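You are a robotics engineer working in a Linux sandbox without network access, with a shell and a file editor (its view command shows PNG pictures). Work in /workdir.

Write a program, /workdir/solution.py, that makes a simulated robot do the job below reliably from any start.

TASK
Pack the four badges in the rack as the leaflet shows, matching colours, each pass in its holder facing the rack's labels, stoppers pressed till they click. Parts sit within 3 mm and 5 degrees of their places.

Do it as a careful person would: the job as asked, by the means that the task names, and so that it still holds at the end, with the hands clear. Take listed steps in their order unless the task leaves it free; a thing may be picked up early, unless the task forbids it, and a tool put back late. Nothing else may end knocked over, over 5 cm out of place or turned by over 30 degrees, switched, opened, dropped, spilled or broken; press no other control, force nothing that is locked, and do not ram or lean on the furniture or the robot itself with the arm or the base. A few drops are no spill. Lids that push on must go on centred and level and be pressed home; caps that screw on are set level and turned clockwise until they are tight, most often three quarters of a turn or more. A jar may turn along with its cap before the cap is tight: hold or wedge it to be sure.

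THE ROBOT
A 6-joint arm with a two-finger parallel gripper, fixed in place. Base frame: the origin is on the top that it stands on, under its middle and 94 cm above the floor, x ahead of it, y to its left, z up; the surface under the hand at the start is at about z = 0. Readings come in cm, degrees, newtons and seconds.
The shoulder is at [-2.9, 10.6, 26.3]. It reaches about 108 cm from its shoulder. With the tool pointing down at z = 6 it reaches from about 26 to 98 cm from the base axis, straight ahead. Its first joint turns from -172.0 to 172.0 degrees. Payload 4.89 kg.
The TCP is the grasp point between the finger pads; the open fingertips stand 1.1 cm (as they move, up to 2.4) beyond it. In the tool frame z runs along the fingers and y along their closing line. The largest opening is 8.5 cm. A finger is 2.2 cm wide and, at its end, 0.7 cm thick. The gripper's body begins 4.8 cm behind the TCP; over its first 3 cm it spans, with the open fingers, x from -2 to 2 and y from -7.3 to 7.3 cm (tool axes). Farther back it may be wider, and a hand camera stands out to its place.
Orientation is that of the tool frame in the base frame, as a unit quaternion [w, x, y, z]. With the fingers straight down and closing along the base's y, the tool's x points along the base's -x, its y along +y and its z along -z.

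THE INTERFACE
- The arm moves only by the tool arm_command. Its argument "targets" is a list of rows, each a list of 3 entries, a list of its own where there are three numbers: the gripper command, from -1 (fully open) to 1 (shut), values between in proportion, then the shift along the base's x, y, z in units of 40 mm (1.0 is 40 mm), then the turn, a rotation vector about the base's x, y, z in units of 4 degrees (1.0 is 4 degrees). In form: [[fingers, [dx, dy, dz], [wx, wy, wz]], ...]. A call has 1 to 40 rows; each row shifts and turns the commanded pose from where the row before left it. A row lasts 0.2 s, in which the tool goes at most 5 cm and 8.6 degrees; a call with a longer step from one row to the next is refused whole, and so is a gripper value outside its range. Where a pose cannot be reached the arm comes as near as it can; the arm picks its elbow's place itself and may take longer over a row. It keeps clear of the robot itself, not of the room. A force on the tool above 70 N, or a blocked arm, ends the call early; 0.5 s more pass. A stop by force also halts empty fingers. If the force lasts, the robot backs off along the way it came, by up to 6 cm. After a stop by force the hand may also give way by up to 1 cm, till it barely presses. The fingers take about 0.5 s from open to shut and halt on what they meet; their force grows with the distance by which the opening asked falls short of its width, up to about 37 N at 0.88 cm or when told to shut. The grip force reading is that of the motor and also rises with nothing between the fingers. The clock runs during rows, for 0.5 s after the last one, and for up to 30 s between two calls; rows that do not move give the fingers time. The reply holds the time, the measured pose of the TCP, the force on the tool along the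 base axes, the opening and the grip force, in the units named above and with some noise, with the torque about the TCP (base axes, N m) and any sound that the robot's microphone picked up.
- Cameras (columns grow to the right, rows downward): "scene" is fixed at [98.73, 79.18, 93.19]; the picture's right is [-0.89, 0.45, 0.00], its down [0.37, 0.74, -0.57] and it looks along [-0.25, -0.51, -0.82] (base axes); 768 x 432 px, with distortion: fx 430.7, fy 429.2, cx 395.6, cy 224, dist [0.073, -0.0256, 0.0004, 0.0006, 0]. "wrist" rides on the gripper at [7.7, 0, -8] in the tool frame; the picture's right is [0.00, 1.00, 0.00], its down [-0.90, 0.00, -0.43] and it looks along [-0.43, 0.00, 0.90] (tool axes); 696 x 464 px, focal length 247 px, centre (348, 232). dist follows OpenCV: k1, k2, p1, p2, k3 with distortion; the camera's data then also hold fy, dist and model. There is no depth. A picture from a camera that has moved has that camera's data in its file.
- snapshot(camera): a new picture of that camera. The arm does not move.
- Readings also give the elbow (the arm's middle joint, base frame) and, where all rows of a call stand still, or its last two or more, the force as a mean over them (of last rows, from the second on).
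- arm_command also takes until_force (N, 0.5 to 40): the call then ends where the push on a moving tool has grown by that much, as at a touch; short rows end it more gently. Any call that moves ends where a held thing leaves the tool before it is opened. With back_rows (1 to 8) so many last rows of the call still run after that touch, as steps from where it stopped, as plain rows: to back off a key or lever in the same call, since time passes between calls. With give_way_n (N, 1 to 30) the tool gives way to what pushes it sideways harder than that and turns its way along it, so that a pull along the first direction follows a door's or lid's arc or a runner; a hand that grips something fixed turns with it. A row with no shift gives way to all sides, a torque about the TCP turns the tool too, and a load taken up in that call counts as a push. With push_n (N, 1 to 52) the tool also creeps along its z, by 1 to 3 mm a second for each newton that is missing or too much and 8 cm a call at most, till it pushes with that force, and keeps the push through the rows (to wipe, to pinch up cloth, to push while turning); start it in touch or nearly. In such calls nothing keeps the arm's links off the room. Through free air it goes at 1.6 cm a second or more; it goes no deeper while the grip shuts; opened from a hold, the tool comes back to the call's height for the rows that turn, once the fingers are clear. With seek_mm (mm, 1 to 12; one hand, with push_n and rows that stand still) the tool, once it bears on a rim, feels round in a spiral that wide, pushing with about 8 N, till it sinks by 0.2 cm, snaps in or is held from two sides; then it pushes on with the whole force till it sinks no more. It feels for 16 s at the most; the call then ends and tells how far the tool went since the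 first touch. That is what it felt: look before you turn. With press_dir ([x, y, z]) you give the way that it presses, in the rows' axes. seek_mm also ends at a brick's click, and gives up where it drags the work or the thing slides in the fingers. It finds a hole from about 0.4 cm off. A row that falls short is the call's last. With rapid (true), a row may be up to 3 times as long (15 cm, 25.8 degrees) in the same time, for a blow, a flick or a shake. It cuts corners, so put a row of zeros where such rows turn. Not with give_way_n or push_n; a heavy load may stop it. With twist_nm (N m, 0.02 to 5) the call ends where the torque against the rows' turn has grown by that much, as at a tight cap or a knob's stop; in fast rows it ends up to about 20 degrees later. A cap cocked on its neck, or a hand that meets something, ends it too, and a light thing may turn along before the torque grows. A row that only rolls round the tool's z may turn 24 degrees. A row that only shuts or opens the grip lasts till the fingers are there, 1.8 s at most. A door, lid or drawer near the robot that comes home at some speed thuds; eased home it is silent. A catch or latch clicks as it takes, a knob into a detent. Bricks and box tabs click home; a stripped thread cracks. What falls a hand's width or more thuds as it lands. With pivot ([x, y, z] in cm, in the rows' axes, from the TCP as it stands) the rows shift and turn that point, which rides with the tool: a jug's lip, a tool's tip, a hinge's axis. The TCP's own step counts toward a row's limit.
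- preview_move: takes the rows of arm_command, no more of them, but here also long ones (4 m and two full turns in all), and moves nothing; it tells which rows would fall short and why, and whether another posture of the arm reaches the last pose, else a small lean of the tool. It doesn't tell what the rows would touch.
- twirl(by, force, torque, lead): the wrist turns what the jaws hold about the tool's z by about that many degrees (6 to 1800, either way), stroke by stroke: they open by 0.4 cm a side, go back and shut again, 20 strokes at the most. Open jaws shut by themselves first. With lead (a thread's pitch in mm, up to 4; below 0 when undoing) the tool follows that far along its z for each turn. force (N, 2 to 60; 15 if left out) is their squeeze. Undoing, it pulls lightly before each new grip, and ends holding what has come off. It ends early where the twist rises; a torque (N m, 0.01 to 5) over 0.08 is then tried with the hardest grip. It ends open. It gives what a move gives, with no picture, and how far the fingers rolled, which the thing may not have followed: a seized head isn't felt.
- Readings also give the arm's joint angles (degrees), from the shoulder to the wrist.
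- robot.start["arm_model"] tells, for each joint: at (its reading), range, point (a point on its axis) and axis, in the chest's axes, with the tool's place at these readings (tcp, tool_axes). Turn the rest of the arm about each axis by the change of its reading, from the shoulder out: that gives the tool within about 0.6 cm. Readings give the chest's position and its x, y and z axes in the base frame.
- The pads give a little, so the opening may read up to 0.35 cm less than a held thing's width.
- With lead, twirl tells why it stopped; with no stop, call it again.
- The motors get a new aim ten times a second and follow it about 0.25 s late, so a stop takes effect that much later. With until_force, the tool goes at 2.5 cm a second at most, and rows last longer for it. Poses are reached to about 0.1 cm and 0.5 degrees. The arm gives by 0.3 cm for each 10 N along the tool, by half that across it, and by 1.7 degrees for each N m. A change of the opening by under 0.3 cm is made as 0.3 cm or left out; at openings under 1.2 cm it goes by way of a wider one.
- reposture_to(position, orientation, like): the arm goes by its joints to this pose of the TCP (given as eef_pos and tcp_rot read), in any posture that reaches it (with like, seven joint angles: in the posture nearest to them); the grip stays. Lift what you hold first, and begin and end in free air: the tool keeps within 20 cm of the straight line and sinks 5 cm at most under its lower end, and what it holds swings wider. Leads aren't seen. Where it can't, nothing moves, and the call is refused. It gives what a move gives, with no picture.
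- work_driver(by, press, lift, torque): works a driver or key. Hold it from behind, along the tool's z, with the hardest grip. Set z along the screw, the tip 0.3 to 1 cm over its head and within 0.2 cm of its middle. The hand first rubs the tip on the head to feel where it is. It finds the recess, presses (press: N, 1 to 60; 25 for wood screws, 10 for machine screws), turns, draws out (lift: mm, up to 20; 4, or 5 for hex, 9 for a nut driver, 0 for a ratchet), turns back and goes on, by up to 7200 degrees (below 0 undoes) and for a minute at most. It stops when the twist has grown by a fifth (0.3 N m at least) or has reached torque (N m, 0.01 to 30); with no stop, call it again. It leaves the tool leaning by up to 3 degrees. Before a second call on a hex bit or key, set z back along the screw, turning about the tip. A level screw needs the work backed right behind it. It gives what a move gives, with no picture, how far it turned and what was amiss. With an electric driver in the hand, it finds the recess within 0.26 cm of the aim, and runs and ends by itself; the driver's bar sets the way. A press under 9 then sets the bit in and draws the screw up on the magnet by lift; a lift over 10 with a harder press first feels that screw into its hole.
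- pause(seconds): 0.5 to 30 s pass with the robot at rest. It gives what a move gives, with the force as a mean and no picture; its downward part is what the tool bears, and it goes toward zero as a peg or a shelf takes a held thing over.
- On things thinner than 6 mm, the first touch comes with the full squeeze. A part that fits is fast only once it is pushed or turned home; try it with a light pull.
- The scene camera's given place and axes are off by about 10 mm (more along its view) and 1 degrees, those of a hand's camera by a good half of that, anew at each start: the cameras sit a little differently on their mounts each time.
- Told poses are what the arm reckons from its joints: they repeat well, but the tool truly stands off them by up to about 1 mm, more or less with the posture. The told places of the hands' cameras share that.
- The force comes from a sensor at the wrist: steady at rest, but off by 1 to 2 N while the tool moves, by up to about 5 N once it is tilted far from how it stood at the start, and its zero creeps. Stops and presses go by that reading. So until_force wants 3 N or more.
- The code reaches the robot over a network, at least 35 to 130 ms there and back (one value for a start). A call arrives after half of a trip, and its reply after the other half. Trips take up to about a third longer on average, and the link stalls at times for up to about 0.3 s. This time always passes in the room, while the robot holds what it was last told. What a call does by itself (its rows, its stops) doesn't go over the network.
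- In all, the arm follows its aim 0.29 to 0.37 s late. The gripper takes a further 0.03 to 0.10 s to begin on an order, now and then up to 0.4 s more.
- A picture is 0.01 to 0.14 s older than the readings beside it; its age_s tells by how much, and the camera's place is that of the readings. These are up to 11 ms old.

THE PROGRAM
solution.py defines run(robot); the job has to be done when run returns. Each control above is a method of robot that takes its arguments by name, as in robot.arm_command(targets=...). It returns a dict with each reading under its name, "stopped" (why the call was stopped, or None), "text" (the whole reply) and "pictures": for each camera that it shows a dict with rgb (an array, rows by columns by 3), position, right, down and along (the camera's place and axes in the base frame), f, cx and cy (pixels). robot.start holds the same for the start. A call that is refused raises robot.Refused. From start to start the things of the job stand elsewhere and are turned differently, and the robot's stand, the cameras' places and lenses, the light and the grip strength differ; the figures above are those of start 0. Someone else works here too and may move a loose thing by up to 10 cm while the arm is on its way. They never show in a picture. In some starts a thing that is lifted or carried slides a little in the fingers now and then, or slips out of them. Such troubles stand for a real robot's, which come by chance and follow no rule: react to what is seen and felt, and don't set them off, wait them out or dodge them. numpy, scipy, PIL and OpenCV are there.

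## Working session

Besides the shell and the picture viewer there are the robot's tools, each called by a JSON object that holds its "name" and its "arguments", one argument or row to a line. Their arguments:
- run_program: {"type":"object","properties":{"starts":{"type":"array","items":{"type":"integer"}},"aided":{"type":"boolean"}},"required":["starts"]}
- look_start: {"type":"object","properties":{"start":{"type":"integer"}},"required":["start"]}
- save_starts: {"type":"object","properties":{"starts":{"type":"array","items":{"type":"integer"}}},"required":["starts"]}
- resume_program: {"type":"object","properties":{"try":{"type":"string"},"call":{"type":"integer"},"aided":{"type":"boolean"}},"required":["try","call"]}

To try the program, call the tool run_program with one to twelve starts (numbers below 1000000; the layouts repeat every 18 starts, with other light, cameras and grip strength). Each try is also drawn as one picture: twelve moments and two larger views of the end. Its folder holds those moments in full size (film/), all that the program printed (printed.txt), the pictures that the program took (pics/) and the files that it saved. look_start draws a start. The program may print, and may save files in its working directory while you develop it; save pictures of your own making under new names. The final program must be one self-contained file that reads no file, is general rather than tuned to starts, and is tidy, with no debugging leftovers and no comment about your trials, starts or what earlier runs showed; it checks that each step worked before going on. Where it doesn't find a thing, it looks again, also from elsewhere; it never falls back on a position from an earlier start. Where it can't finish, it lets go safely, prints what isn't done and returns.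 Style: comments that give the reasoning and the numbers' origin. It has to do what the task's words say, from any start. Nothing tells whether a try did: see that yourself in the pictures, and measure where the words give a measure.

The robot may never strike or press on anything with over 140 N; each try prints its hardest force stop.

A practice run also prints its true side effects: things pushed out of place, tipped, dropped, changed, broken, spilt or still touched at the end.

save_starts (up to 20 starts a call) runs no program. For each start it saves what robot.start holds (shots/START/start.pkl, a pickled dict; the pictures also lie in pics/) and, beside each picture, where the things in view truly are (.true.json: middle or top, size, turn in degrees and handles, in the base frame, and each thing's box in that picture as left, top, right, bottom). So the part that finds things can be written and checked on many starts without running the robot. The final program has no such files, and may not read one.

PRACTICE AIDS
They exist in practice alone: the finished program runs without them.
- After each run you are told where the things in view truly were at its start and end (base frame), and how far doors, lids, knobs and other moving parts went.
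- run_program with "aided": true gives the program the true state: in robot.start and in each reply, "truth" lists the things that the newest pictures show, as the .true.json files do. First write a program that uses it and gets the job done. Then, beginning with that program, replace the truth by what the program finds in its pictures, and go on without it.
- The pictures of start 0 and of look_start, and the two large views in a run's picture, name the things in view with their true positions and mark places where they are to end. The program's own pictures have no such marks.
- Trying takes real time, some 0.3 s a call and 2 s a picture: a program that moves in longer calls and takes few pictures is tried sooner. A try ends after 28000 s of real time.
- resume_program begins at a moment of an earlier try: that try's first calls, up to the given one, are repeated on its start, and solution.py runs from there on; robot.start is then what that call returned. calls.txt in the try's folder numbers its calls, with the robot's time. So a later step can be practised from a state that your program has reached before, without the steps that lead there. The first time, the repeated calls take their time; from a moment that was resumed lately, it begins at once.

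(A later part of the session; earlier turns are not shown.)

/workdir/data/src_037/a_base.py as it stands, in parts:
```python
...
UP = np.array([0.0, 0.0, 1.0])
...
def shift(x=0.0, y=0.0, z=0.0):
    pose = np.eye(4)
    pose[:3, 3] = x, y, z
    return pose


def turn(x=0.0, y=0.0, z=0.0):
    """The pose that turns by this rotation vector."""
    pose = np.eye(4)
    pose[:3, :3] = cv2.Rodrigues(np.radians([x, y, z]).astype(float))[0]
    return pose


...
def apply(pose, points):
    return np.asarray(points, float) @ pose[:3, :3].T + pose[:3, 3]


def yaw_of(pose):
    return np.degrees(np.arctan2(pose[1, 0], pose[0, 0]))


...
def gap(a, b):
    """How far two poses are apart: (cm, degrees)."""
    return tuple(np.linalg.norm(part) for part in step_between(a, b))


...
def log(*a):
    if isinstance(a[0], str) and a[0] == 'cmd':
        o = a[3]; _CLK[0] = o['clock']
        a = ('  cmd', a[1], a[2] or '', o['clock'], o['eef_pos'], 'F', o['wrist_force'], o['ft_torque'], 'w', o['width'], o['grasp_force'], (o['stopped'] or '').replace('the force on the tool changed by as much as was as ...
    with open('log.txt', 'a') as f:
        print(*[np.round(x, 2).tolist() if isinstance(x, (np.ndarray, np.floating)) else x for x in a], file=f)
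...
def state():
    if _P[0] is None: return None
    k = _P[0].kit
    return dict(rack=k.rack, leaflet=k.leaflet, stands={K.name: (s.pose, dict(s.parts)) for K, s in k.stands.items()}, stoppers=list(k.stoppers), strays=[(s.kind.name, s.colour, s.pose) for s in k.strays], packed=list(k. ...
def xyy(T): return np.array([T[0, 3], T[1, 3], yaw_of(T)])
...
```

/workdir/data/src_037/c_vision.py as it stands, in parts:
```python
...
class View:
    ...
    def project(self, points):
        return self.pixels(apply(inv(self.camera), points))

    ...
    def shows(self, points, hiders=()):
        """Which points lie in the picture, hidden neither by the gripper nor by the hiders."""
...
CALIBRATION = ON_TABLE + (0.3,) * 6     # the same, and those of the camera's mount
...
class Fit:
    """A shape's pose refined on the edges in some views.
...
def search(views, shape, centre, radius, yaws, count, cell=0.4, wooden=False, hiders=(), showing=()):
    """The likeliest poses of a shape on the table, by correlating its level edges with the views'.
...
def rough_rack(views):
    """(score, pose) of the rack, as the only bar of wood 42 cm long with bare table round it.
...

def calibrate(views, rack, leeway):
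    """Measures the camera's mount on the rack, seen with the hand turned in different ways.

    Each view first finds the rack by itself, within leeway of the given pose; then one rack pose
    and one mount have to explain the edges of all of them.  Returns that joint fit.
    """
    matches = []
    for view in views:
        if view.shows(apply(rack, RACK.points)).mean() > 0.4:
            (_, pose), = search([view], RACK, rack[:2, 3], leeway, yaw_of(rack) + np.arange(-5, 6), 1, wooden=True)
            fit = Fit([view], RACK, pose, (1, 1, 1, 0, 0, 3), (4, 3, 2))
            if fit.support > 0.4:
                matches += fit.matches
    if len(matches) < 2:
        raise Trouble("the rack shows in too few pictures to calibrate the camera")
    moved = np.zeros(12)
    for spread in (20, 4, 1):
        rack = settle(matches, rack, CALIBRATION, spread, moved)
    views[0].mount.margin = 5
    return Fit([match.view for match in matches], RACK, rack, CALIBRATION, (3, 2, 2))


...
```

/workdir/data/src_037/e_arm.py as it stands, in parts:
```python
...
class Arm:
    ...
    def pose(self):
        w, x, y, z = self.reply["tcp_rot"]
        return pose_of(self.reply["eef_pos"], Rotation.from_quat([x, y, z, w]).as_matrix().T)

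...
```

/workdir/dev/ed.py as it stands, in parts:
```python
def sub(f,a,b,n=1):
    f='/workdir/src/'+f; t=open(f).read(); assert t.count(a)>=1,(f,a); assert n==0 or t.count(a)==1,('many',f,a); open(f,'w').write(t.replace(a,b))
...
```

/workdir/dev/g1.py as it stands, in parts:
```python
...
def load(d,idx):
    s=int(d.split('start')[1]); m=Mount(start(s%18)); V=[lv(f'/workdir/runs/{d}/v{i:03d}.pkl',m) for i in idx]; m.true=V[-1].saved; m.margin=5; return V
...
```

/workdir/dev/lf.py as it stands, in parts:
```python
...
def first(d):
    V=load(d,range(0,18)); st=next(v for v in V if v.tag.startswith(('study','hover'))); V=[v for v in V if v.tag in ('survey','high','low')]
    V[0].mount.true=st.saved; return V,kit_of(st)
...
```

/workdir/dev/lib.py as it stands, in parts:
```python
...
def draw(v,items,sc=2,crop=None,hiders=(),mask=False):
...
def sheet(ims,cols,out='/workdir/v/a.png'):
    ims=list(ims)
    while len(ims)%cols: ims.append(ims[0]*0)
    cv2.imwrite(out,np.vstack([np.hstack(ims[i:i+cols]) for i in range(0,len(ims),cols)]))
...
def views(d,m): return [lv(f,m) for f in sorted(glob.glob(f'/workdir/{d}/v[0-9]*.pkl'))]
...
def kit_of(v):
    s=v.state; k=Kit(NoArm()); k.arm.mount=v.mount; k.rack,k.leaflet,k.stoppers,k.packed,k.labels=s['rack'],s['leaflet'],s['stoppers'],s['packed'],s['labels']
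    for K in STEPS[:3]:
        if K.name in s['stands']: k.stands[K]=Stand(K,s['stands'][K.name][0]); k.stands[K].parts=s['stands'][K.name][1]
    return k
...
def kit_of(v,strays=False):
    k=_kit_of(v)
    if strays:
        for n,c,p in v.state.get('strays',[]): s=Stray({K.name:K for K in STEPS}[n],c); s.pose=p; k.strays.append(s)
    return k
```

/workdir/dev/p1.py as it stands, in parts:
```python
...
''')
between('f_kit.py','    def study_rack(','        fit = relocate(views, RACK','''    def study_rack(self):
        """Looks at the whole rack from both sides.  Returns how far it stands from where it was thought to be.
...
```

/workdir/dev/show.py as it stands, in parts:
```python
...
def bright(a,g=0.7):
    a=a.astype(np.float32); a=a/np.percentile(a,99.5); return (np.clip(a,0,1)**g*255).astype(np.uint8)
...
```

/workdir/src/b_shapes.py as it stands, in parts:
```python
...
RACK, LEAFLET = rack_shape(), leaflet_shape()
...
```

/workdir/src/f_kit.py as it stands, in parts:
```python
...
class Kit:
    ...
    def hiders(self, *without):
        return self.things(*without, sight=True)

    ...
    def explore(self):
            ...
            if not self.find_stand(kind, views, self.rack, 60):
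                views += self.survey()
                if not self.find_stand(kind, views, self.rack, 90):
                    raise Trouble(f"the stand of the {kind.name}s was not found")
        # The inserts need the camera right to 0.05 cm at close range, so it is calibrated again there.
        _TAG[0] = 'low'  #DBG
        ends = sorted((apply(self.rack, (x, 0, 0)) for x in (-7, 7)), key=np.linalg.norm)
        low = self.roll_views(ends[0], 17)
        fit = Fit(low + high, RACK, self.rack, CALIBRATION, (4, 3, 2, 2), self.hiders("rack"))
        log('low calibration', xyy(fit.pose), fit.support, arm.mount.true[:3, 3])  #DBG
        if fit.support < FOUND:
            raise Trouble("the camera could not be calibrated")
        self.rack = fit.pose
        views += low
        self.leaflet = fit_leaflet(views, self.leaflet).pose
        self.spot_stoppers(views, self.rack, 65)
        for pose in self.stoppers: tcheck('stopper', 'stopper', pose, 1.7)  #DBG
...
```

```bash
cd /workdir; grep -v "cmd\|lag\|^look\|pressed\|stopper? \|foot\|^check\|TRUE to take\|TRUE gripped\|votes\|! truth" runs/038_start79/log.txt | sed 's/stopped in row.*//' | cut -c1-170 | sed -n '18,200p'
```

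```text
TRUE carried clear badge sleeve off [-0.02, 0.01, 0.06] yaw -180.0 tilt 0 [14.9, 26.5]
in hand [0.02, -0.03, -0.02] [-0.31, -0.37, -0.29] 0.82
TRUE placed False clear badge sleeve off [-0.08, -0.03, 0.0] yaw -180.0 tilt 0 [1.2, 12.8]
== take sleeve (-5.3, 3.8) (None, 0) pocket 1 lean 0.0
! hand 160.5 26.0 [-0.06, 0.08, -0.71] tilt 0 [14.2, 25.8] w 2.08  
TRUE carried clear badge sleeve off [-0.06, 0.08, -0.71] yaw -180.0 tilt 0 [14.2, 25.8]
in hand [0.0, -0.02, -0.7] [-0.25, -0.17, -0.03] 0.92
! slid in hand [0.0, 0.0, -0.7] [0.12, 0.12, 0.0]
TRUE carried clear badge sleeve off [-0.04, 0.08, -0.01] yaw -180.0 tilt 0 [14.2, 25.8]
TRUE placed False clear badge sleeve off [-0.07, 0.02, 0.0] yaw 180.0 tilt 0 [1.2, 12.8]
== take sleeve (5.3, -3.8) (None, 0) pocket 2 lean 15.0
TRUE carried clear badge sleeve off [-0.13, 0.02, 0.04] yaw -179.9 tilt 0 [14.9, 26.5]
in hand [0.0, -0.01, 0.04] [-0.09, 1.12, 0.13] 0.78
TRUE placed False clear badge sleeve off [-0.04, 0.01, 0.0] yaw 179.9 tilt 0 [1.2, 12.8]
== slide sleeve [0.77, 1.84, 15.0] (-5.3, 3.8) lean 0.0
! slid [-0.02, -0.04, -0.21] None
== take sleeve (-5.3, -3.8) (None, 0) pocket 3 lean 20.0
TRUE carried clear badge sleeve off [-0.03, 0.01, -0.02] yaw 179.8 tilt 0 [14.9, 26.5]
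in hand [0.12, -0.02, -0.04] [0.07, 0.03, -0.03] 0.99
TRUE placed False clear badge sleeve off [-0.02, -0.04, 0.0] yaw 179.9 tilt 0 [1.2, 12.8]
== slide sleeve [-1.21, -1.49, -14.59] (-5.3, 3.8) lean 0.0
! slid [-0.0, 0.02, 0.38] None
studied bundle [52.56, 73.01, 129.77] 0.89 2
TRUE ('black', 180) black lanyard bundle off [0.11, -0.04, 0.0] yaw 0.2 tilt 0 [1.0, 11.4]
TRUE ('orange', 180) orange lanyard bundle off [0.09, 0.05, 0.0] yaw 0.2 tilt 0 [1.0, 11.4]
TRUE ('green', 180) green lanyard bundle off [0.12, 0.0, 0.0] yaw 0.2 tilt 0 [1.0, 11.4]
TRUE ('blue', 180) blue lanyard bundle off [0.03, 0.02, 0.0] yaw 0.2 tilt 0 [1.0, 11.4]
== take bundle (-4.8, 4.2) ('orange', 180) pocket 0 lean 0.0
TRUE carried orange lanyard bundle off [0.03, 0.15, 0.02] yaw -0.1 tilt 0 [16.1, 26.5]
TRUE placed False orange lanyard bundle off [0.34, 0.04, 0.0] yaw -0.1 tilt 0 [1.5, 11.9]
== take bundle (4.8, 4.2) ('blue', 180) pocket 2 lean 0.0
TRUE carried blue lanyard bundle off [0.1, 0.14, -0.02] yaw 0.2 tilt 0 [16.1, 26.6]
TRUE placed False blue lanyard bundle off [0.07, 0.08, 0.0] yaw -0.1 tilt 0 [1.5, 11.9]
== take bundle (-4.8, -4.2) ('black', 180) pocket 1 lean 10.0
TRUE carried black lanyard bundle off [0.08, 0.15, -0.05] yaw -0.0 tilt 0 [16.1, 26.6]
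TRUE placed False black lanyard bundle off [0.42, 0.04, 0.0] yaw -0.1 tilt 0 [1.5, 11.9]
== take bundle (4.8, -4.2) ('green', 180) pocket 3 lean 25.0
TRUE carried green lanyard bundle off [0.09, 0.13, 0.01] yaw -0.1 tilt 0 [16.1, 26.5]
! hand 504.0 30.0 [1.28, 7.81, -23.26] tilt 80 [-0.4, 2.6] w 0.0 
! lost [65.07, 24.77, 30.28] [('green lanyar', [70.8, 30.2, 1.1], 80), ('sleeve stopp', [64.0, 31.4, 1.0], 13)]
  in slot? (-4.8, 4.2) 0.35 0.24 0.29
  in slot? (4.8, -4.2) 0.06 0.01 0.22
  in slot? (4.8, 4.2) 0.24 0 0.25
  in slot? (-4.8, -4.2) 0.08 0.28 0.14
! tracked 6 0.55 [70.76, 30.23, 1.06] z [-0.61, -0.78, 0.14] y [-0.08, -0.11, -0.99]
TRUE tracked green lanyard bundle off [-0.05, -0.04, 0.01] yaw -180.0 tilt 80 [-0.4, 2.6]
! tracked 10 0.51 [70.78, 30.22, 1.03] z [-0.61, -0.78, 0.14] y [-0.08, -0.11, -0.99]
TRUE tracked green lanyard bundle off [-0.03, -0.07, 0.01] yaw 180.0 tilt 80 [-0.4, 2.6]
! setback a part slipped out of the fingers
! picks 23
studied sleeve [93.97, 12.86, 121.63] 0.93 2
== stand up bundle [93.97, 12.86, 1.0] 1.0 grasp [0.0, 1.42, 5.19] lean 60.0
! set down 0 -0.05
TRUE set green lanyard bundle off [0.0, 0.18, 0.06] yaw -0.6 tilt 1 [1.0, 11.4]
! lost [93.22, 14.13, 10.3] []
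  in slot? (-4.8, 4.2) 0.0 0 0.0
  in slot? (4.8, -4.2) 0.0 0 0.0
  in slot? (4.8, 4.2) 0.0 0 0.0
  in slot? (-4.8, -4.2) 0.0 0 0.0
! tracked 6 0.71 [94.02, 12.86, 6.26] z [-0.0, -0.0, 1.0] y [-0.51, 0.86, 0.0]
TRUE tracked green lanyard bundle off [0.0, 0.04, -0.06] yaw 0.2 tilt 0 [1.0, 11.4]
! tracked 10 0.66 [94.02, 12.88, 6.25] z [0.0, -0.01, 1.0] y [-0.52, 0.86, 0.01]
TRUE tracked green lanyard bundle off [-0.0, 0.03, -0.05] yaw -0.1 tilt 0 [1.0, 11.4]
== take stray bundle pocket 3 lean 5.0
TRUE carried green lanyard bundle off [-0.01, 0.2, -0.1] yaw 0.1 tilt 0 [16.0, 26.5]
TRUE placed False green lanyard bundle off [0.32, 0.06, 0.0] yaw -0.2 tilt 0 [1.5, 11.9]
studied pass [49.41, 42.36, 149.4] 0.85 2
TRUE ('blue', 180) contractor pass off [0.1, -0.18, 0.02] yaw -0.4 tilt 2 [1.0, 9.6]
TRUE ('green', 180) press pass off [0.02, 0.07, 0.02] yaw -0.4 tilt 2 [1.0, 9.6]
TRUE ('orange', 180) visitor pass off [0.04, -0.19, 0.02] yaw -0.4 tilt 2 [1.0, 9.6]
TRUE ('black', 180) staff pass off [0.05, -0.1, 0.02] yaw -0.4 tilt 2 [1.0, 9.6]
== take pass (3.8, 3.0) ('black', 180) pocket 1 lean 0.0
TRUE carried staff pass off [0.1, -0.06, 0.01] yaw 0.3 tilt 0 [17.9, 26.5]
TRUE placed False staff pass off [0.07, 0.12, 0.02] yaw -0.1 tilt 0 [1.9, 10.5]
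== take pass (-3.8, 3.0) ('green', 180) pocket 3 lean 0.0
TRUE carried press pass off [0.15, -0.0, 0.01] yaw -0.1 tilt 0 [18.0, 26.5]
TRUE placed False press pass off [0.1, 0.06, 0.02] yaw -0.1 tilt 0 [1.9, 10.5]
== take pass (3.8, -3.0) ('orange', 180) pocket 0 lean 0.0
! lost [47.64, 46.89, 15.44] []
  in slot? (3.8, -3.0) 0.4 -0.77 0.58
  in slot? (3.8, 3.0) 0.18 1.04 0.21
  in slot? (-3.8, 3.0) 0.18 0.99 0.2
! tracked 6 0.6 [47.56, 46.84, 5.35] z [-0.01, -0.07, 1.0] y [0.51, 0.86, 0.07]
TRUE tracked visitor pass off [0.11, -0.1, -0.04] yaw -0.6 tilt 3 [1.0, 9.6]
! tracked 10 0.61 [47.62, 46.72, 5.31] z [-0.03, -0.04, 1.0] y [0.5, 0.86, 0.05]
TRUE tracked visitor pass off [-0.0, -0.03, -0.01] yaw -0.9 tilt 3 [1.0, 9.6]
! setback a part slipped out of the fingers
== take stray pass pocket 0 lean 0.0
! lost [47.44, 46.49, 17.88] []
  in slot? (3.8, -3.0) 0.22 -1.42 0.6
  in slot? (3.8, 3.0) 0.12 1.04 0.21
  in slot? (-3.8, 3.0) 0.17 0.94 0.19
! tracked 6 0.87 [47.66, 46.78, 5.34] z [-0.04, -0.05, 1.0] y [0.5, 0.87, 0.06]
TRUE tracked visitor pass off [0.07, -0.05, -0.03] yaw -0.1 tilt 3 [1.0, 9.6]
! tracked 10 0.91 [47.67, 46.76, 5.31] z [-0.03, -0.05, 1.0] y [0.5, 0.87, 0.06]
TRUE tracked visitor pass off [0.06, -0.04, -0.0] yaw -0.1 tilt 3 [1.0, 9.6]
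! setback a part slipped out of the fingers
== take stray pass pocket 0 lean 0.0
TRUE carried visitor pass off [0.02, -0.04, -0.07] yaw 0.5 tilt 0 [17.9, 26.4]
TRUE placed False visitor pass off [-0.04, 0.09, 0.02] yaw 0.1 tilt 1 [1.9, 10.5]
== take pass (-3.8, -3.0) ('blue', 180) pocket 2 lean 0.0
TRUE carried contractor pass off [0.01, -0.03, -0.02] yaw -0.3 tilt 0 [17.9, 26.5]
TRUE placed False contractor pass off [0.09, 0.08, 0.02] yaw -0.1 tilt 0 [1.9, 10.5]
== take stopper [67.69, 22.36, 80.77] pocket 0 lean 0.0
stopper check [-1.67, 0.25, -7.26] 1.0
! hand 1202.7 26.0 [1.93, 9.58, -23.06] tilt 180 [0.0, 1.7] w 0.0 
! hand 1204.5 26.0 [-0.75, 7.1, -23.28] tilt 0 [0.0, 1.7] w 0.0  
! setback a part slipped out of the fingers
== take stopper [63.73, 31.38, 95.63] pocket 0 lean 0.0
stopper check [-0.04, 0.14, 1.62] 0.95
TRUE carried sleeve stopper off [-0.08, 0.04, -0.04] yaw -0.2 tilt 0 [24.8, 26.5]
TRUE placed True sleeve stopper off [-0.12, 0.03, 0.05] yaw -0.1 tilt 0 [12.2, 13.9]
== take stopper [78.93, 22.72, 59.37] pocket 1 lean 0.0
stopper check [-1.53, -0.04, -2.84] 0.81
TRUE carried sleeve stopper off [-0.05, -0.02, -0.06] yaw 0.0 tilt 0 [24.8, 26.5]
TRUE placed True sleeve stopper off [-0.08, 0.03, 0.05] yaw 0.1 tilt 0 [12.2, 13.9]
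== take stopper [76.82, 29.49, 133.36] pocket 2 lean 0.0
stopper check [-0.02, -0.12, -0.27] 0.59
TRUE carried sleeve stopper off [-0.04, 0.03, 0.0] yaw -179.7 tilt 180 [24.8, 26.5]
! studied rack [-0.07, -0.01, 0.09] 0.81 2
TRUE carried sleeve stopper off [-0.01, -0.02, 0.0] yaw 179.9 tilt 179 [24.8, 26.6]
! gauge 0.0
! insert the part would not go in
! studied rack [0.02, 0.0, 0.03] 0.83 2
TRUE carried sleeve stopper off [0.0, -0.02, 0.06] yaw 179.9 tilt 179 [24.8, 26.5]
! gauge 0.01
! insert the part would not go in
! studied rack [-0.05, 0.01, -0.02] 0.85 2
TRUE carried sleeve stopper off [0.01, -0.01, 0.07] yaw 179.9 tilt 179 [24.8, 26.5]
! gauge 0.0
! insert the part would not go in
! setback the part would not go in
TROUBLE the part would not go in
cpu 278.145435765
```

```bash
cd /workdir/dev; grep "^look" ../runs/038_start85/log.txt | head -18 | cut -c1-60; grep -h "calibration" ../runs/03[1-8]_*/log.txt | awk '{print $1,$6}' | sort | awk '{a[$1]=a[$1]" "$2} END{for(k in a)print k,a[k]}' | cut -c1-500; cat > t1.py <<'E'
from g1 import *
d='038_start85'
V=load(d,range(14)); st=[v for v in V if v.state and v.state['rack'] is not None]
V=load(d,range(18)); rack=V[-1].state['rack']
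hi=[v for v in V if v.tag=='high']; lo=[v for v in V if v.tag=='low']
print([v.grain for v in lo])
sheet([draw(v,[(RACK,rack)],1.3) for v in (hi[0],hi[1],lo[0],lo[1])],2)
E
python t1.py
```

```text
look 0 survey [5.95, 52.01, 57.99]
look 1 survey [32.06, 45.08, 58.04]
look 2 survey [50.96, 25.99, 58.02]
look 3 high [84.78, 29.79, 31.99]
look 4 high [84.78, 29.85, 32.0]
look 5 high [84.83, 29.78, 32.07]
look 6 high [84.8, 29.75, 32.01]
look 7 survey [58.02, -0.03, 57.99]
look 8 survey [51.04, -26.01, 57.96]
look 9 low [85.15, 23.21, 17.03]
look 10 low [85.1, 23.2, 17.0]
look 11 low [85.09, 23.14, 16.97]
look 12 low [85.1, 23.12, 17.04]
look 13 study sleeve [76.82, -16.35, 21.59]
look 14 study sleeve [59.44, 3.67, 21.55]
look 15 study sleeve [74.59, -1.05, 30.59]
look 16 study sleeve [65.75, 1.23, 30.59]
look 17 study sleeve [70.25, -22.69, 27.11]
high  0.57 0.68 0.71 0.73 0.73 0.73 0.73 0.73 0.74 0.74 0.75 0.76 0.76 0.76 0.76 0.77 0.77 0.77 0.77 0.77 0.78 0.78 0.79 0.79 0.79 0.79 0.79 0.79 0.79 0.81 0.81 0.82 0.83 0.83 0.84 0.84 0.84 0.84 0.84 0.84 0.85 0.85 0.87
low  0.48 0.8 0.81 0.82 0.82 0.83 0.83 0.83 0.84 0.84 0.84 0.84 0.84 0.84 0.84 0.84 0.85 0.85 0.85 0.85 0.85 0.85 0.85 0.85 0.85 0.85 0.85 0.85 0.86 0.86 0.86 0.86 0.86 0.86 0.86 0.87 0.87 0.87 0.87 0.87 0.87 0.87 0.89
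[0.04134736955165863, 0.0444444976747036, 0.04215945675969124, 0.0386619046330452]
```

View /workdir/v/a.png

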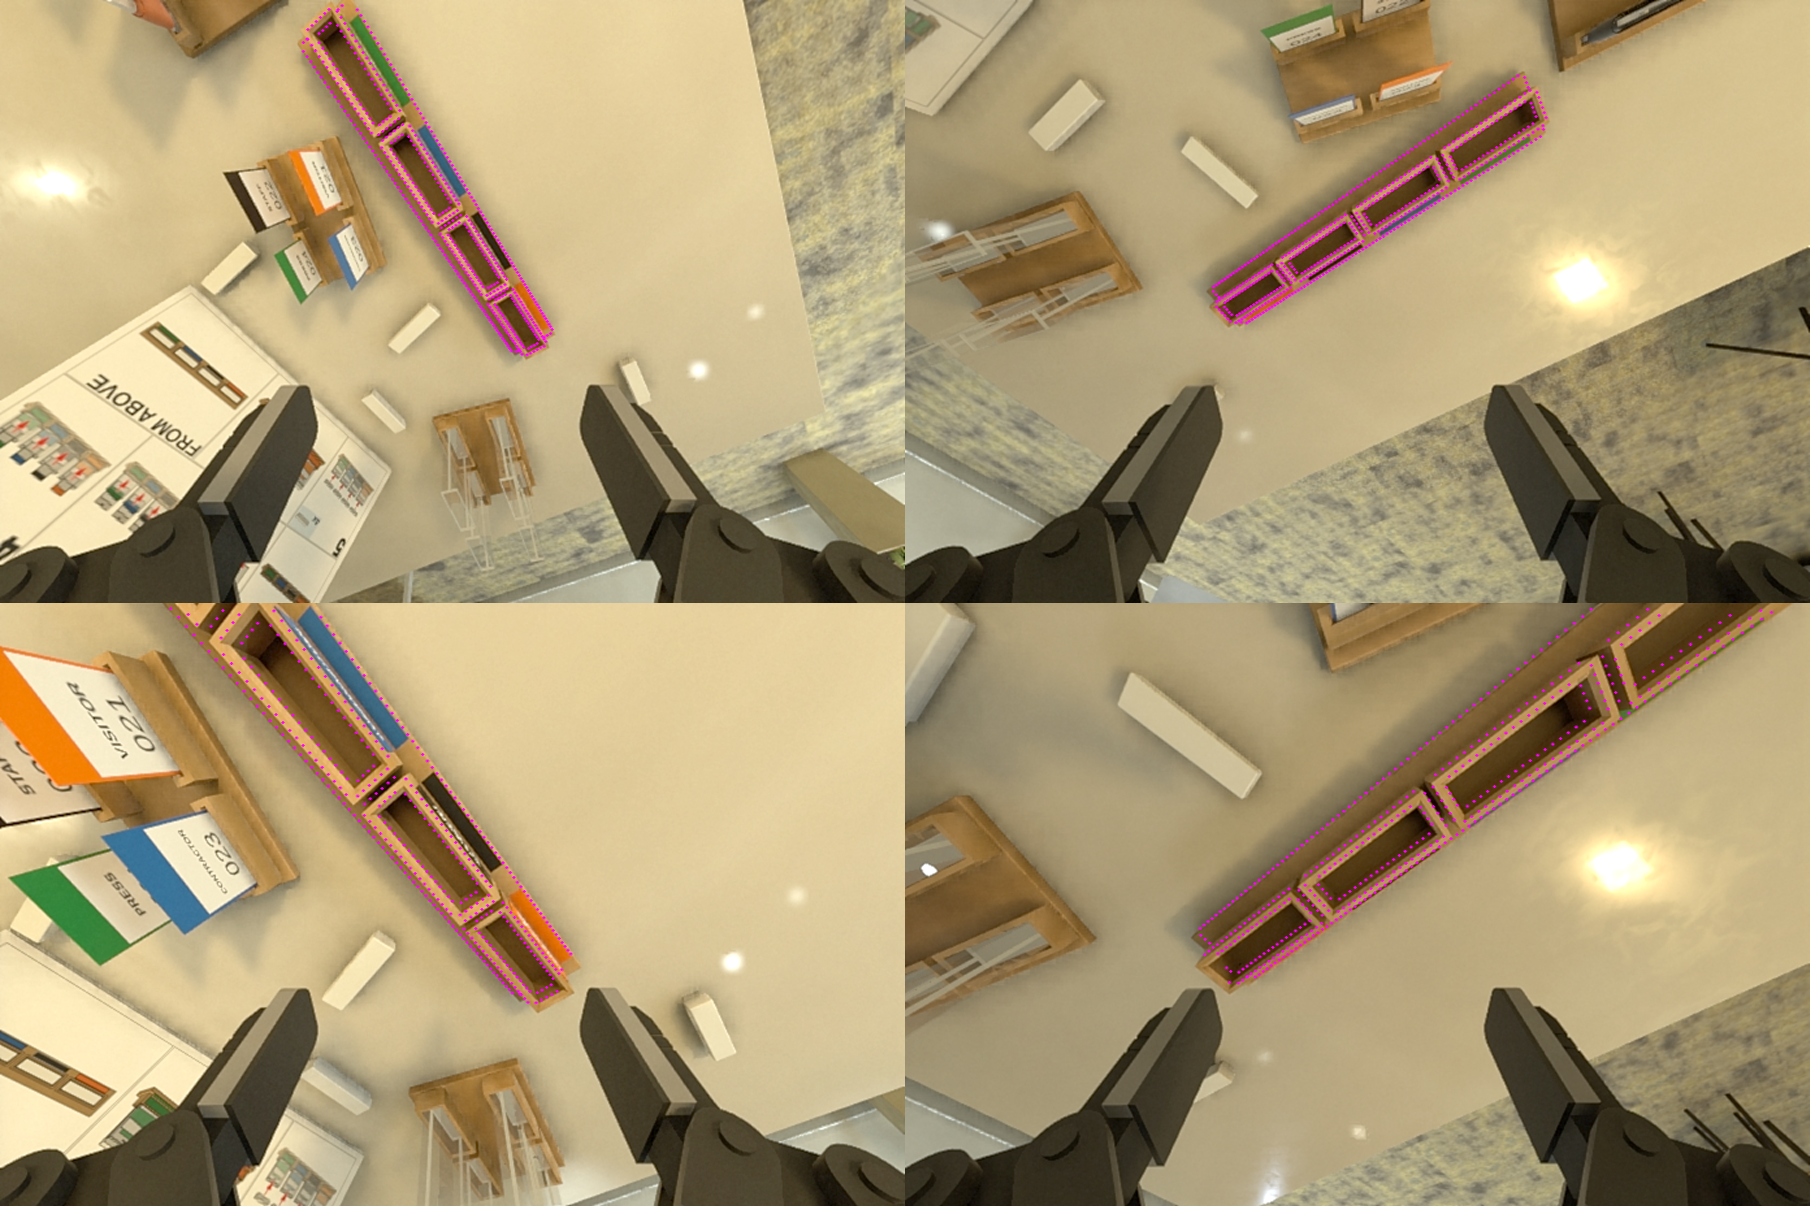

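```bash
cd /workdir/dev; cat > t6.py <<'E'
from g1 import *
import re
def fresh(d):
    L=[l.split() for l in open(f'/workdir/runs/{d}/log.txt') if l.startswith('look')]
    idx=[int(w[1]) for w in L[:20] if w[2] in('survey','high','low')]
    V=load(d,idx); return V
if __name__=='__main__':
    d='038_start85'; V=fresh(d); m=V[0].mount
    hi=[v for v in V if v.tag=='high']; lo=[v for v in V if v.tag=='low']
    rack=load(d,[14])[0].state['rack']; bad=m.true.copy(); print(dm(m))
    for dz in (-1.2,-0.8,-0.4,0,0.4,0.8,1.2):
        m.true=shift(z=dz)@bad; t0=time.time()
        f=Fit(lo+hi,RACK,rack,CALIBRATION,(4,3,2,2)); print(dz,round(f.support,2),dm(m),xyy(f.pose),round(time.time()-t0,2))
    m.true=m.told.copy(); m.margin=30
    for v in V[:7]:
        if v.shows(apply(rack, RACK.points)).mean() > 0.4:
            (_, pose), = search([v], RACK, rack[:2, 3], 4, yaw_of(rack) + np.arange(-5, 6), 1, wooden=True)
            fit = Fit([v], RACK, pose, (1, 1, 1, 0, 0, 3), (4, 3, 2)); print(v.tag,round(fit.support,2),fit.pose[:3,3]-rack[:3,3])
E
python t6.py
```

```text
[ 0.28  0.32  0.52  0.49  0.06 -0.11]
-1.2 0.48 [ 0.35  1.21 -0.2   1.48 -0.03 -0.1 ] [ 85.1   30.08 -89.88] 0.22
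-0.8 0.45 [0.2  0.77 0.06 1.   0.08 0.36] [ 85.1   30.1  -90.31] 0.19
-0.4 0.52 [ 0.34  0.29  0.26  0.36 -0.   -0.11] [ 85.11  30.18 -89.86] 0.19
0 0.51 [ 0.46  0.2   0.39  0.28 -0.26  0.1 ] [ 85.12  30.2  -90.11] 0.19
0.4 0.72 [ 0.06 -0.27  1.07 -0.19  0.33  0.24] [ 85.13  29.95 -90.05] 0.18
0.8 0.83 [ 0.05 -0.24  1.26 -0.09  0.34  0.2 ] [ 85.13  29.9  -89.99] 0.18
1.2 0.83 [ 0.05 -0.24  1.27 -0.09  0.35  0.19] [ 85.13  29.9  -89.99] 0.18
survey 0.66 [ 1.77 -1.24 -0.15]
survey 0.55 [ 0.31 -0.74  0.39]
survey 0.56 [-0.75 -0.08  0.85]
high 0.61 [-0.2   0.3   0.16]
high 0.34 [-0.34 -0.38  0.53]
high 0.57 [ 0.14 -0.32  0.42]
high 0.69 [ 0.37 -0.4   0.57]
```

```bash
cd /workdir/dev; python - <<'E'
from ed import *
sub('c_vision.py','''def calibrate(views, rack, leeway):''','''def fit_mount(views, rack, hiders=()):
    """The joint fit of the rack's pose and the camera's mount.

    Edges side by side trap it as well, most of all along the camera's view, so it starts again from all round.
    """
    def attempt(seat, pose):
        mount.true = seat
        return Fit(views, RACK, pose, CALIBRATION, (4, 3, 2, 2), hiders), mount.true

    mount = views[0].mount
    fit, seat = attempt(mount.true, rack)
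    for hop in (0.8, 0.4):
        hops = [shift(*way * hop * side) for way in (*np.eye(3), 2 * UP) for side in (-1, 1)]
        # The first fit stands unless another is clearly better.
        fit, seat = max([(fit, seat), *(attempt(step @ seat, fit.pose) for step in hops)],
                        key=lambda other: other[0].support + 0.02 * (other[0] is fit))
    mount.true = seat
    return fit


def calibrate(views, rack, leeway):''')
sub('c_vision.py','return Fit([match.view for match in matches], RACK, rack, CALIBRATION, (3, 2, 2))','return fit_mount([match.view for match in matches], rack)')
sub('f_kit.py','fit = Fit(low + high, RACK, self.rack, CALIBRATION, (4, 3, 2, 2), self.hiders("rack"))','fit = fit_mount(low + high, self.rack, self.hiders("rack"))')
E
cat > t7.py <<'E'
from t6 import *
import os; os.chdir('/tmp')
rng=np.random.default_rng(int(sys.argv[1])); D=[d.split('/')[-1] for d in sorted(glob.glob('/workdir/runs/03[1-57-8]_*'))][int(sys.argv[1])::2]
M=[]
for d in D:
    V=fresh(d); m=V[0].mount; hi=[v for v in V if v.tag=='high']; lo=[v for v in V if v.tag=='low']
    n=[v.tag for v in V].index('high'); first=V[:n+4]
    k=kit_of(load(d,[len(V)+1])[0]); f=fit_mount(lo+hi,k.rack); ref=m.true.copy(); M.append(dm(m))
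    e=rng.normal(0,1,6)*(0.5,0.5,1.0,0.6,0.6,0.6); m.true=ref@shift(*e[:3])@turn(*e[3:]); m.margin=30
    try:
        sc,r=rough_rack(first[:n]); f1=calibrate(first,r,4); f2=fit_mount(lo+hi,f1.pose)
        g=gap(ref,m.true)
        if g[0]>0.06 or f2.support<0.75 or f1.support<0.68: print(d,e,round(f1.support,2),round(f2.support,2),round(f.support,2),np.array(g))
    except Trouble as t: print(d,e,t)
print(len(D),np.std(M,0),np.abs(M).max(0))
E
python t7.py 0 > /tmp/a0 2>&1 & python t7.py 1 > /tmp/a1 2>&1; wait; cat /tmp/a0 /tmp/a1
```

```text
22 [0.33 0.31 0.82 0.38 0.3  0.32] [0.77 0.78 1.71 1.12 0.72 0.75]
21 [0.34 0.4  0.77 0.19 0.35 0.38] [0.61 0.86 1.9  0.44 0.84 0.71]
```

```bash
cd /workdir/dev; grep -n "^look\|== take stopper" ../runs/038_start79/log.txt | awk '/take stopper/{f=1} f' | cut -c1-70 | head -22; cat > t1.py <<'E'
from g1 import *
d='038_start79'
L=[l.split() for l in open(f'/workdir/runs/{d}/log.txt') if l.startswith('look')]
n=[int(w[1]) for w in L if w[2]=='gripped' and w[3]=='stopper']
def crop(v,p,r=55,sc=4):
    u,w=v.project(np.array([p]))[0]; im=cv2.copyMakeBorder(bright(v.rgb[:,:,::-1]),200,200,200,200,0); u,w=int(u)+200,int(w)+200
    return cv2.resize(im[w-r:w+r,u-r:u+r],(440,440),interpolation=cv2.INTER_CUBIC)
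V=load(d,[n[0]+1,n[0]+2,n[3]-1,n[3],n[3]+1,n[2]-1,n[2],n[2]+1])
print([v.tag for v in V])
P=[(76.9,29.6,1)]*4+[V[4].tool[:3,3]]+[(78.9,22.5,1)]*2+[V[7].tool[:3,3]]
sheet([crop(v,p,r) for v,p,r in zip(V,P,(40,40,90,130,130,90,130,130))],4)
E
python t1.py; grep -h -B1 -A1 "lost\|slipped" ../runs/0[23]*/log.txt | grep "truth.*stopp" | head
```

```text
1035:== take stopper [67.69, 22.36, 80.77] pocket 0 lean 0.0
1040:look 125 hover [67.62, 22.38, 7.08]
1049:look 126 gripped stopper [67.17, 20.82, 3.13]
1058:look 127 gripped stopper [83.62, 26.04, 26.44]
1064:look 128 setback [83.61, 26.05, 26.43]
1066:== take stopper [63.73, 31.38, 95.63] pocket 0 lean 0.0
1071:look 129 hover [63.74, 31.36, 7.09]
1080:look 130 gripped stopper [63.52, 31.38, 3.15]
1086:look 131 over pocket [85.27, 35.1, 27.94]
1100:look 132 placed stopper [85.41, 35.18, 19.18]
1102:== take stopper [78.93, 22.72, 59.37] pocket 1 lean 0.0
1107:look 133 hover [79.03, 22.71, 7.09]
1116:look 134 gripped stopper [78.2, 21.44, 3.1]
1122:look 135 over pocket [77.98, 42.48, 27.9]
1136:look 136 placed stopper [77.98, 42.48, 19.13]
1138:== take stopper [76.82, 29.49, 133.36] pocket 2 lean 0.0
1143:look 137 hover [76.82, 29.54, 7.11]
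1152:look 138 gripped stopper [76.97, 29.61, 3.18]
1158:look 139 over pocket [70.61, 49.84, 27.95]
1163:look 140 study rack [68.66, 34.89, 36.01]
1166:look 141 study rack [58.68, 24.99, 35.95]
1170:look 142 over pocket [70.59, 49.92, 28.03]
['gripped stopper', 'setback', 'hover', 'gripped stopper', 'over pocket', 'hover', 'gripped stopper', 'over pocket']
```

View /workdir/v/a.png

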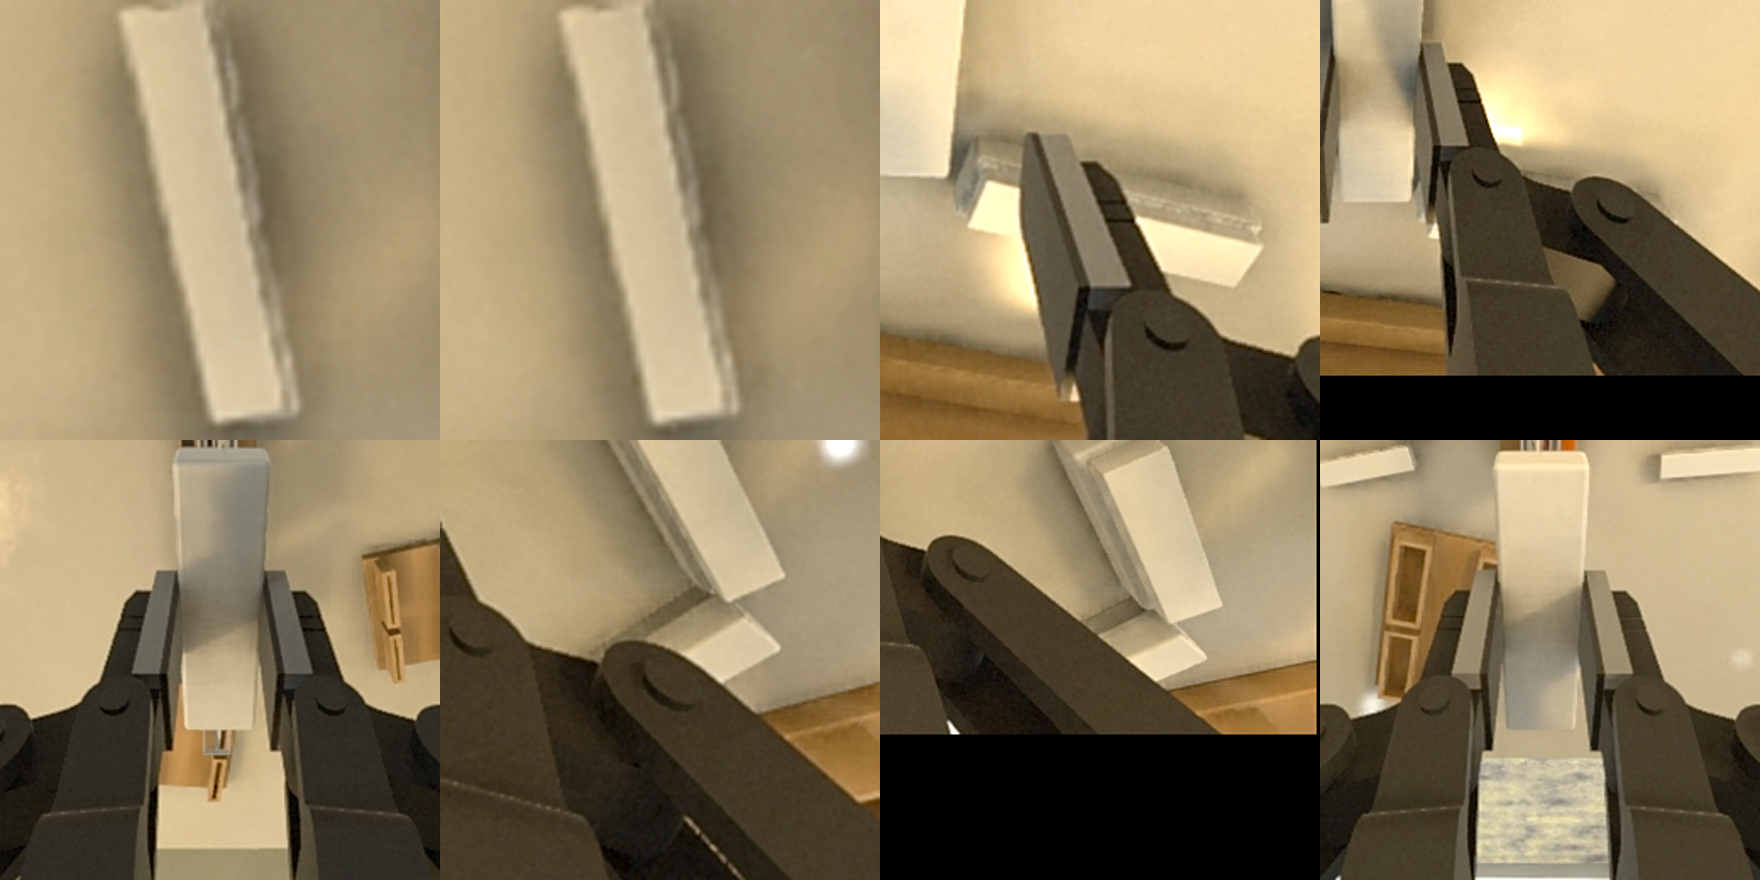

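```bash
cd /workdir/dev; cat > t1.py <<'E'
from g1 import *
d='038_start79'
V=load(d,[137,138,139,129,130,131])
sheet([cv2.resize(bright(v.rgb[:,:,::-1])[130:420,283:413],None,fx=2.3,fy=2.3,interpolation=cv2.INTER_CUBIC) for v in V],6)
E
python t1.py; ls ../start0/pics
```

```text
000_scene.json
000_scene.png
000_wrist.json
000_wrist.png
```

View /workdir/v/a.png

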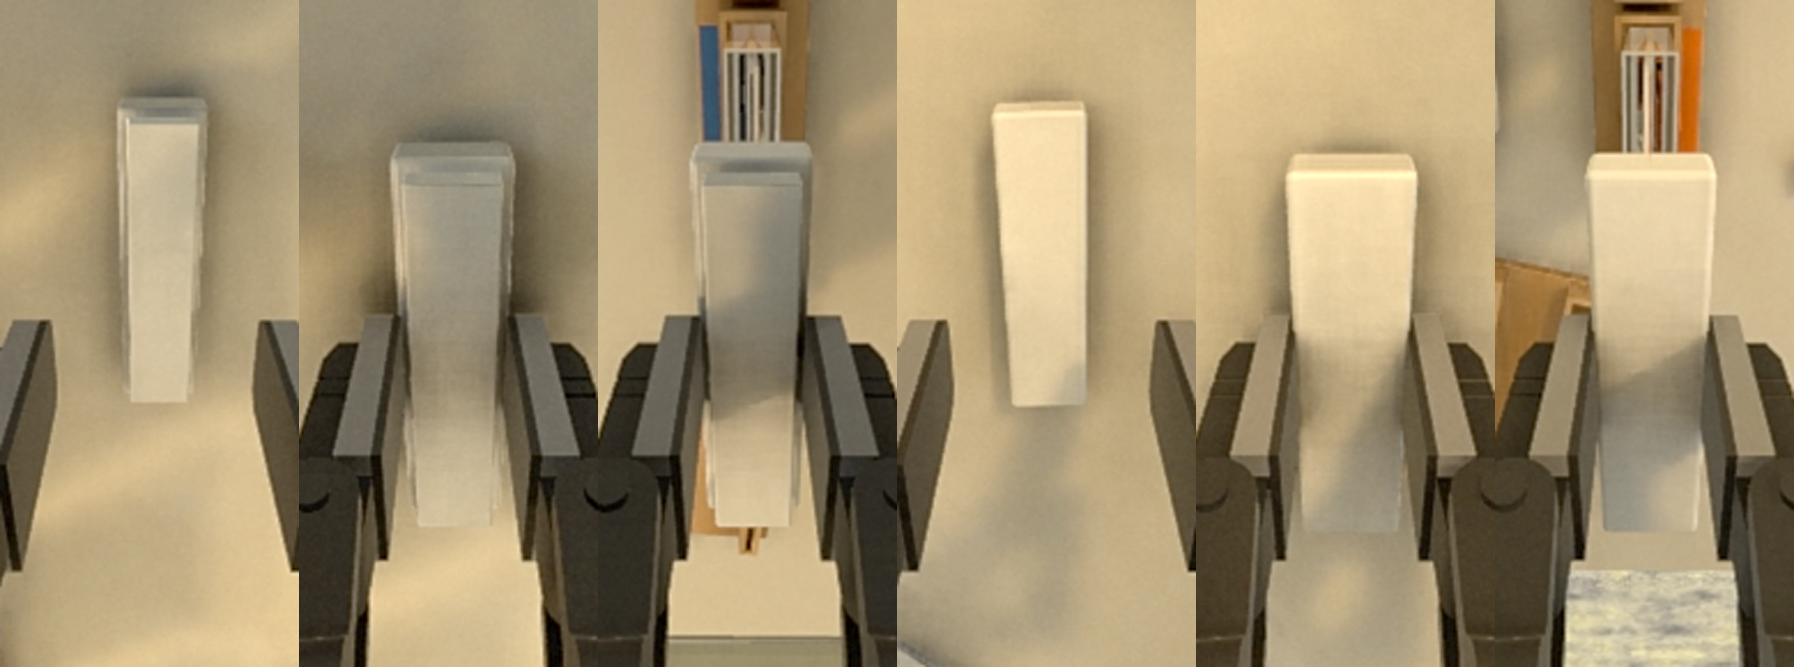

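```bash
cd /workdir; for d in runs/02[0-9]_* runs/03[01278]_*; do [ -f $d/log.txt ] && awk -v d=$(basename $d) '/^== take/{k=($3=="stray")?$4:$3} /^TRUE gripped/{n[k]++} /^! hand.* w 0.0/{if(!seen){h=$0; seen=1}} /slipped|left the/ && /setback|TROUBLE/{getline t; sub(/stopped.*/,"",h); print d,k,"|",substr(h,8,70),"|",substr(t,1,70); seen=0; h=""}' $d/log.txt; done; for d in runs/02[0-9]_* runs/03[01278]_*; do grep -h "^TRUE gripped" $d/log.txt 2>/dev/null; done | wc -l; ls -d runs/02[0-9]_* runs/03[01278]_* | wc -l
```

```text
021_start0 bundle |  | look 44 trouble [61.31, 68.76, 18.8]
022_start0 bundle |  | look 43 setback [61.33, 69.09, 18.63]
028_start14 sleeve | 179.2 26.0 [-1.64, -0.9, -13.75] tilt 0 [1.2, 12.8] w 0.0  | look 27 setback [76.45, 28.6, 26.45]
031_start27 pass |  | look 67 setback [83.57, 0.17, 16.58]
031_start27 stopper | 838.2 18.0 [-0.31, 5.71, -14.52] tilt 0 [0.0, 1.7] w 0.0  | look 86 setback [68.82, -27.58, 17.7]
032_start24 bundle |  | look 45 setback [74.62, 56.18, 18.37]
032_start28 pass |  | look 63 setback [58.92, 37.73, 20.73]
032_start33 pass |  | look 63 setback [53.27, 40.05, 15.82]
032_start34 bundle | 403.8 30.0 [-9.92, -0.1, -17.35] tilt 0 [1.5, 11.9] w 0.0  | look 46 trouble [85.18, 14.09, 30.04]
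038_start79 bundle | 504.0 30.0 [1.28, 7.81, -23.26] tilt 80 [-0.4, 2.6] w 0.0  | look 61 setback [82.23, 24.06, 16.56]
038_start79 pass |  | look 103 setback [60.28, 39.04, 20.86]
038_start79 pass |  | look 116 setback [60.37, 38.99, 20.79]
038_start79 stopper | 1202.7 26.0 [1.93, 9.58, -23.06] tilt 180 [0.0, 1.7] w 0.0  | look 128 setback [83.61, 26.05, 26.43]
477
41
```

```bash
cd /workdir; for d in runs/032_*; do echo -n "$(basename $d): "; tail -3 $d/printed.txt | tr '\n' '|' | cut -c1-150; echo; done; for s in 28 33; do grep -A6 "setback a part" runs/032_start$s/log.txt | grep -v "cmd\|lag" | cut -c1-160 | head -3;  grep -B4 "setback a part" runs/032_start$s/log.txt | grep "cmd" | cut -c1-200; done; cat dev/end.py | head -30; python - <<'E'
import json
t=json.load(open('/workdir/shots/0/pics/000_scene.true.json')); print(t.keys()); print(t['things'][2])
E
```

```text
032_start18: All four badges are packed.|

032_start19: Setback: a stopper is not where it was|All four badges are packed.|

032_start22: Setback: the grip read 0.0 cm|All four badges are packed.|

032_start24: Setback: a part slipped out of the fingers|All four badges are packed.|

032_start28: Not done: badge 2 of 4 lacks its stopper|Not done: badge 3 of 4 lacks its pass, stopper|Not done: badge 4 of 4 lacks its stopper|

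032_start30: All four badges are packed.|

032_start32: Setback: the fingers landed on something|Setback: the fingers landed on something|All four badges are packed.|

032_start33: Setback: a part slipped out of the fingers|All four badges are packed.|

032_start34: Not done: badge 2 of 4 lacks its bundle, pass, stopper|Not done: badge 3 of 4 lacks its pass, stopper|Not done: badge 4 of 4 lacks its bundle, pass, s

032_start35: All four badges are packed.|

! setback a part slipped out of the fingers
look 63 setback [58.92, 37.73, 20.73]
! truth [('visitor pass', [50.9, 31.8, 1.8], 114)]
  cmd 9  562.2 [58.96, 37.75, 20.71] F [-0.4, 0.2, -0.2] [-0.02, -0.04, -0.01] w 0.0 29.5 stopped in row 9: the held thing left the tool; the commanded pose is now the measured one 
! setback a part slipped out of the fingers
look 63 setback [53.27, 40.05, 15.82]
! truth []
  cmd 9  574.6 [53.27, 40.11, 15.76] F [-0.8, -0.9, 0.4] [0.14, -0.11, 0.0] w 0.0 26.2 stopped in row 5: the held thing left the tool; the commanded pose is now the measured one 
from lib import *
for dd in sorted(sum((glob.glob(f'/workdir/runs/{a}*') for a in sys.argv[1:]),[])):
    F=sorted(glob.glob(dd+'/v[0-9]*.pkl')); O=[pickle.load(open(f,'rb')) for f in F[-14:]]; rack=O[-1]['state']['rack']; got={}; src='est'
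    for o in O:
        for t in o['truth'] or []:
            if 'rack' in t['name']: rack=flat(*t['centre'][:2],t['yaw']+180); src='true'
    for o in O:
        for t in o['truth'] or []:
            k=[k for k in ('stand','rack','leaflet','stopper','sleeve','bundle','pass') if k in t['name']][0]
            c=apply(inv(rack),t['centre'])
            if k in('stopper','sleeve','bundle','pass') and abs(c[1])<1.5 and abs(c[0])<18:
                p=int(np.argmin(abs(np.array(POCKET_X)-c[0]))); y=(t['yaw']-yaw_of(rack))%360-180
                if k in('stopper','sleeve'): y=(y+90)%180-90
                ok=k in('stopper','sleeve') or t['name'].split()[0] in [('orange','visitor'),('black','staff'),('blue','contractor'),('green','press')][p]
                got[k,p]='%+.2f,%+.2f'%(c[0]-POCKET_X[p],c[1])+('' if abs(y)<2 else ' YAW%d'%y)+('' if ok else ' COLOUR')+('' if abs(c[2]-dict(sleeve=7,bundle=6.7,stopper=13.1).get(k,6.2))<0.1 else ' Z%.2f'%c[2])+('' if t['tilt']<3 else ' T%d'%t['tilt'])
    print(dd.split('/')[-1],src)
    for k in ('sleeve','bundle','pass'): print('  ',k[:2],*[got.get((k,p),'?') for p in range(4)],sep='  ')
dict_keys(['time_s', 'things'])
{'name': 'visitor pass', 'centre': [71.5, 48.5, 5.3], 'size': [5.4, 0.1, 8.6], 'yaw': 87.0, 'tilt': 2, 'foot_top_z': [1.0, 9.6], 'box': [438, 284, 453, 319]}
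```

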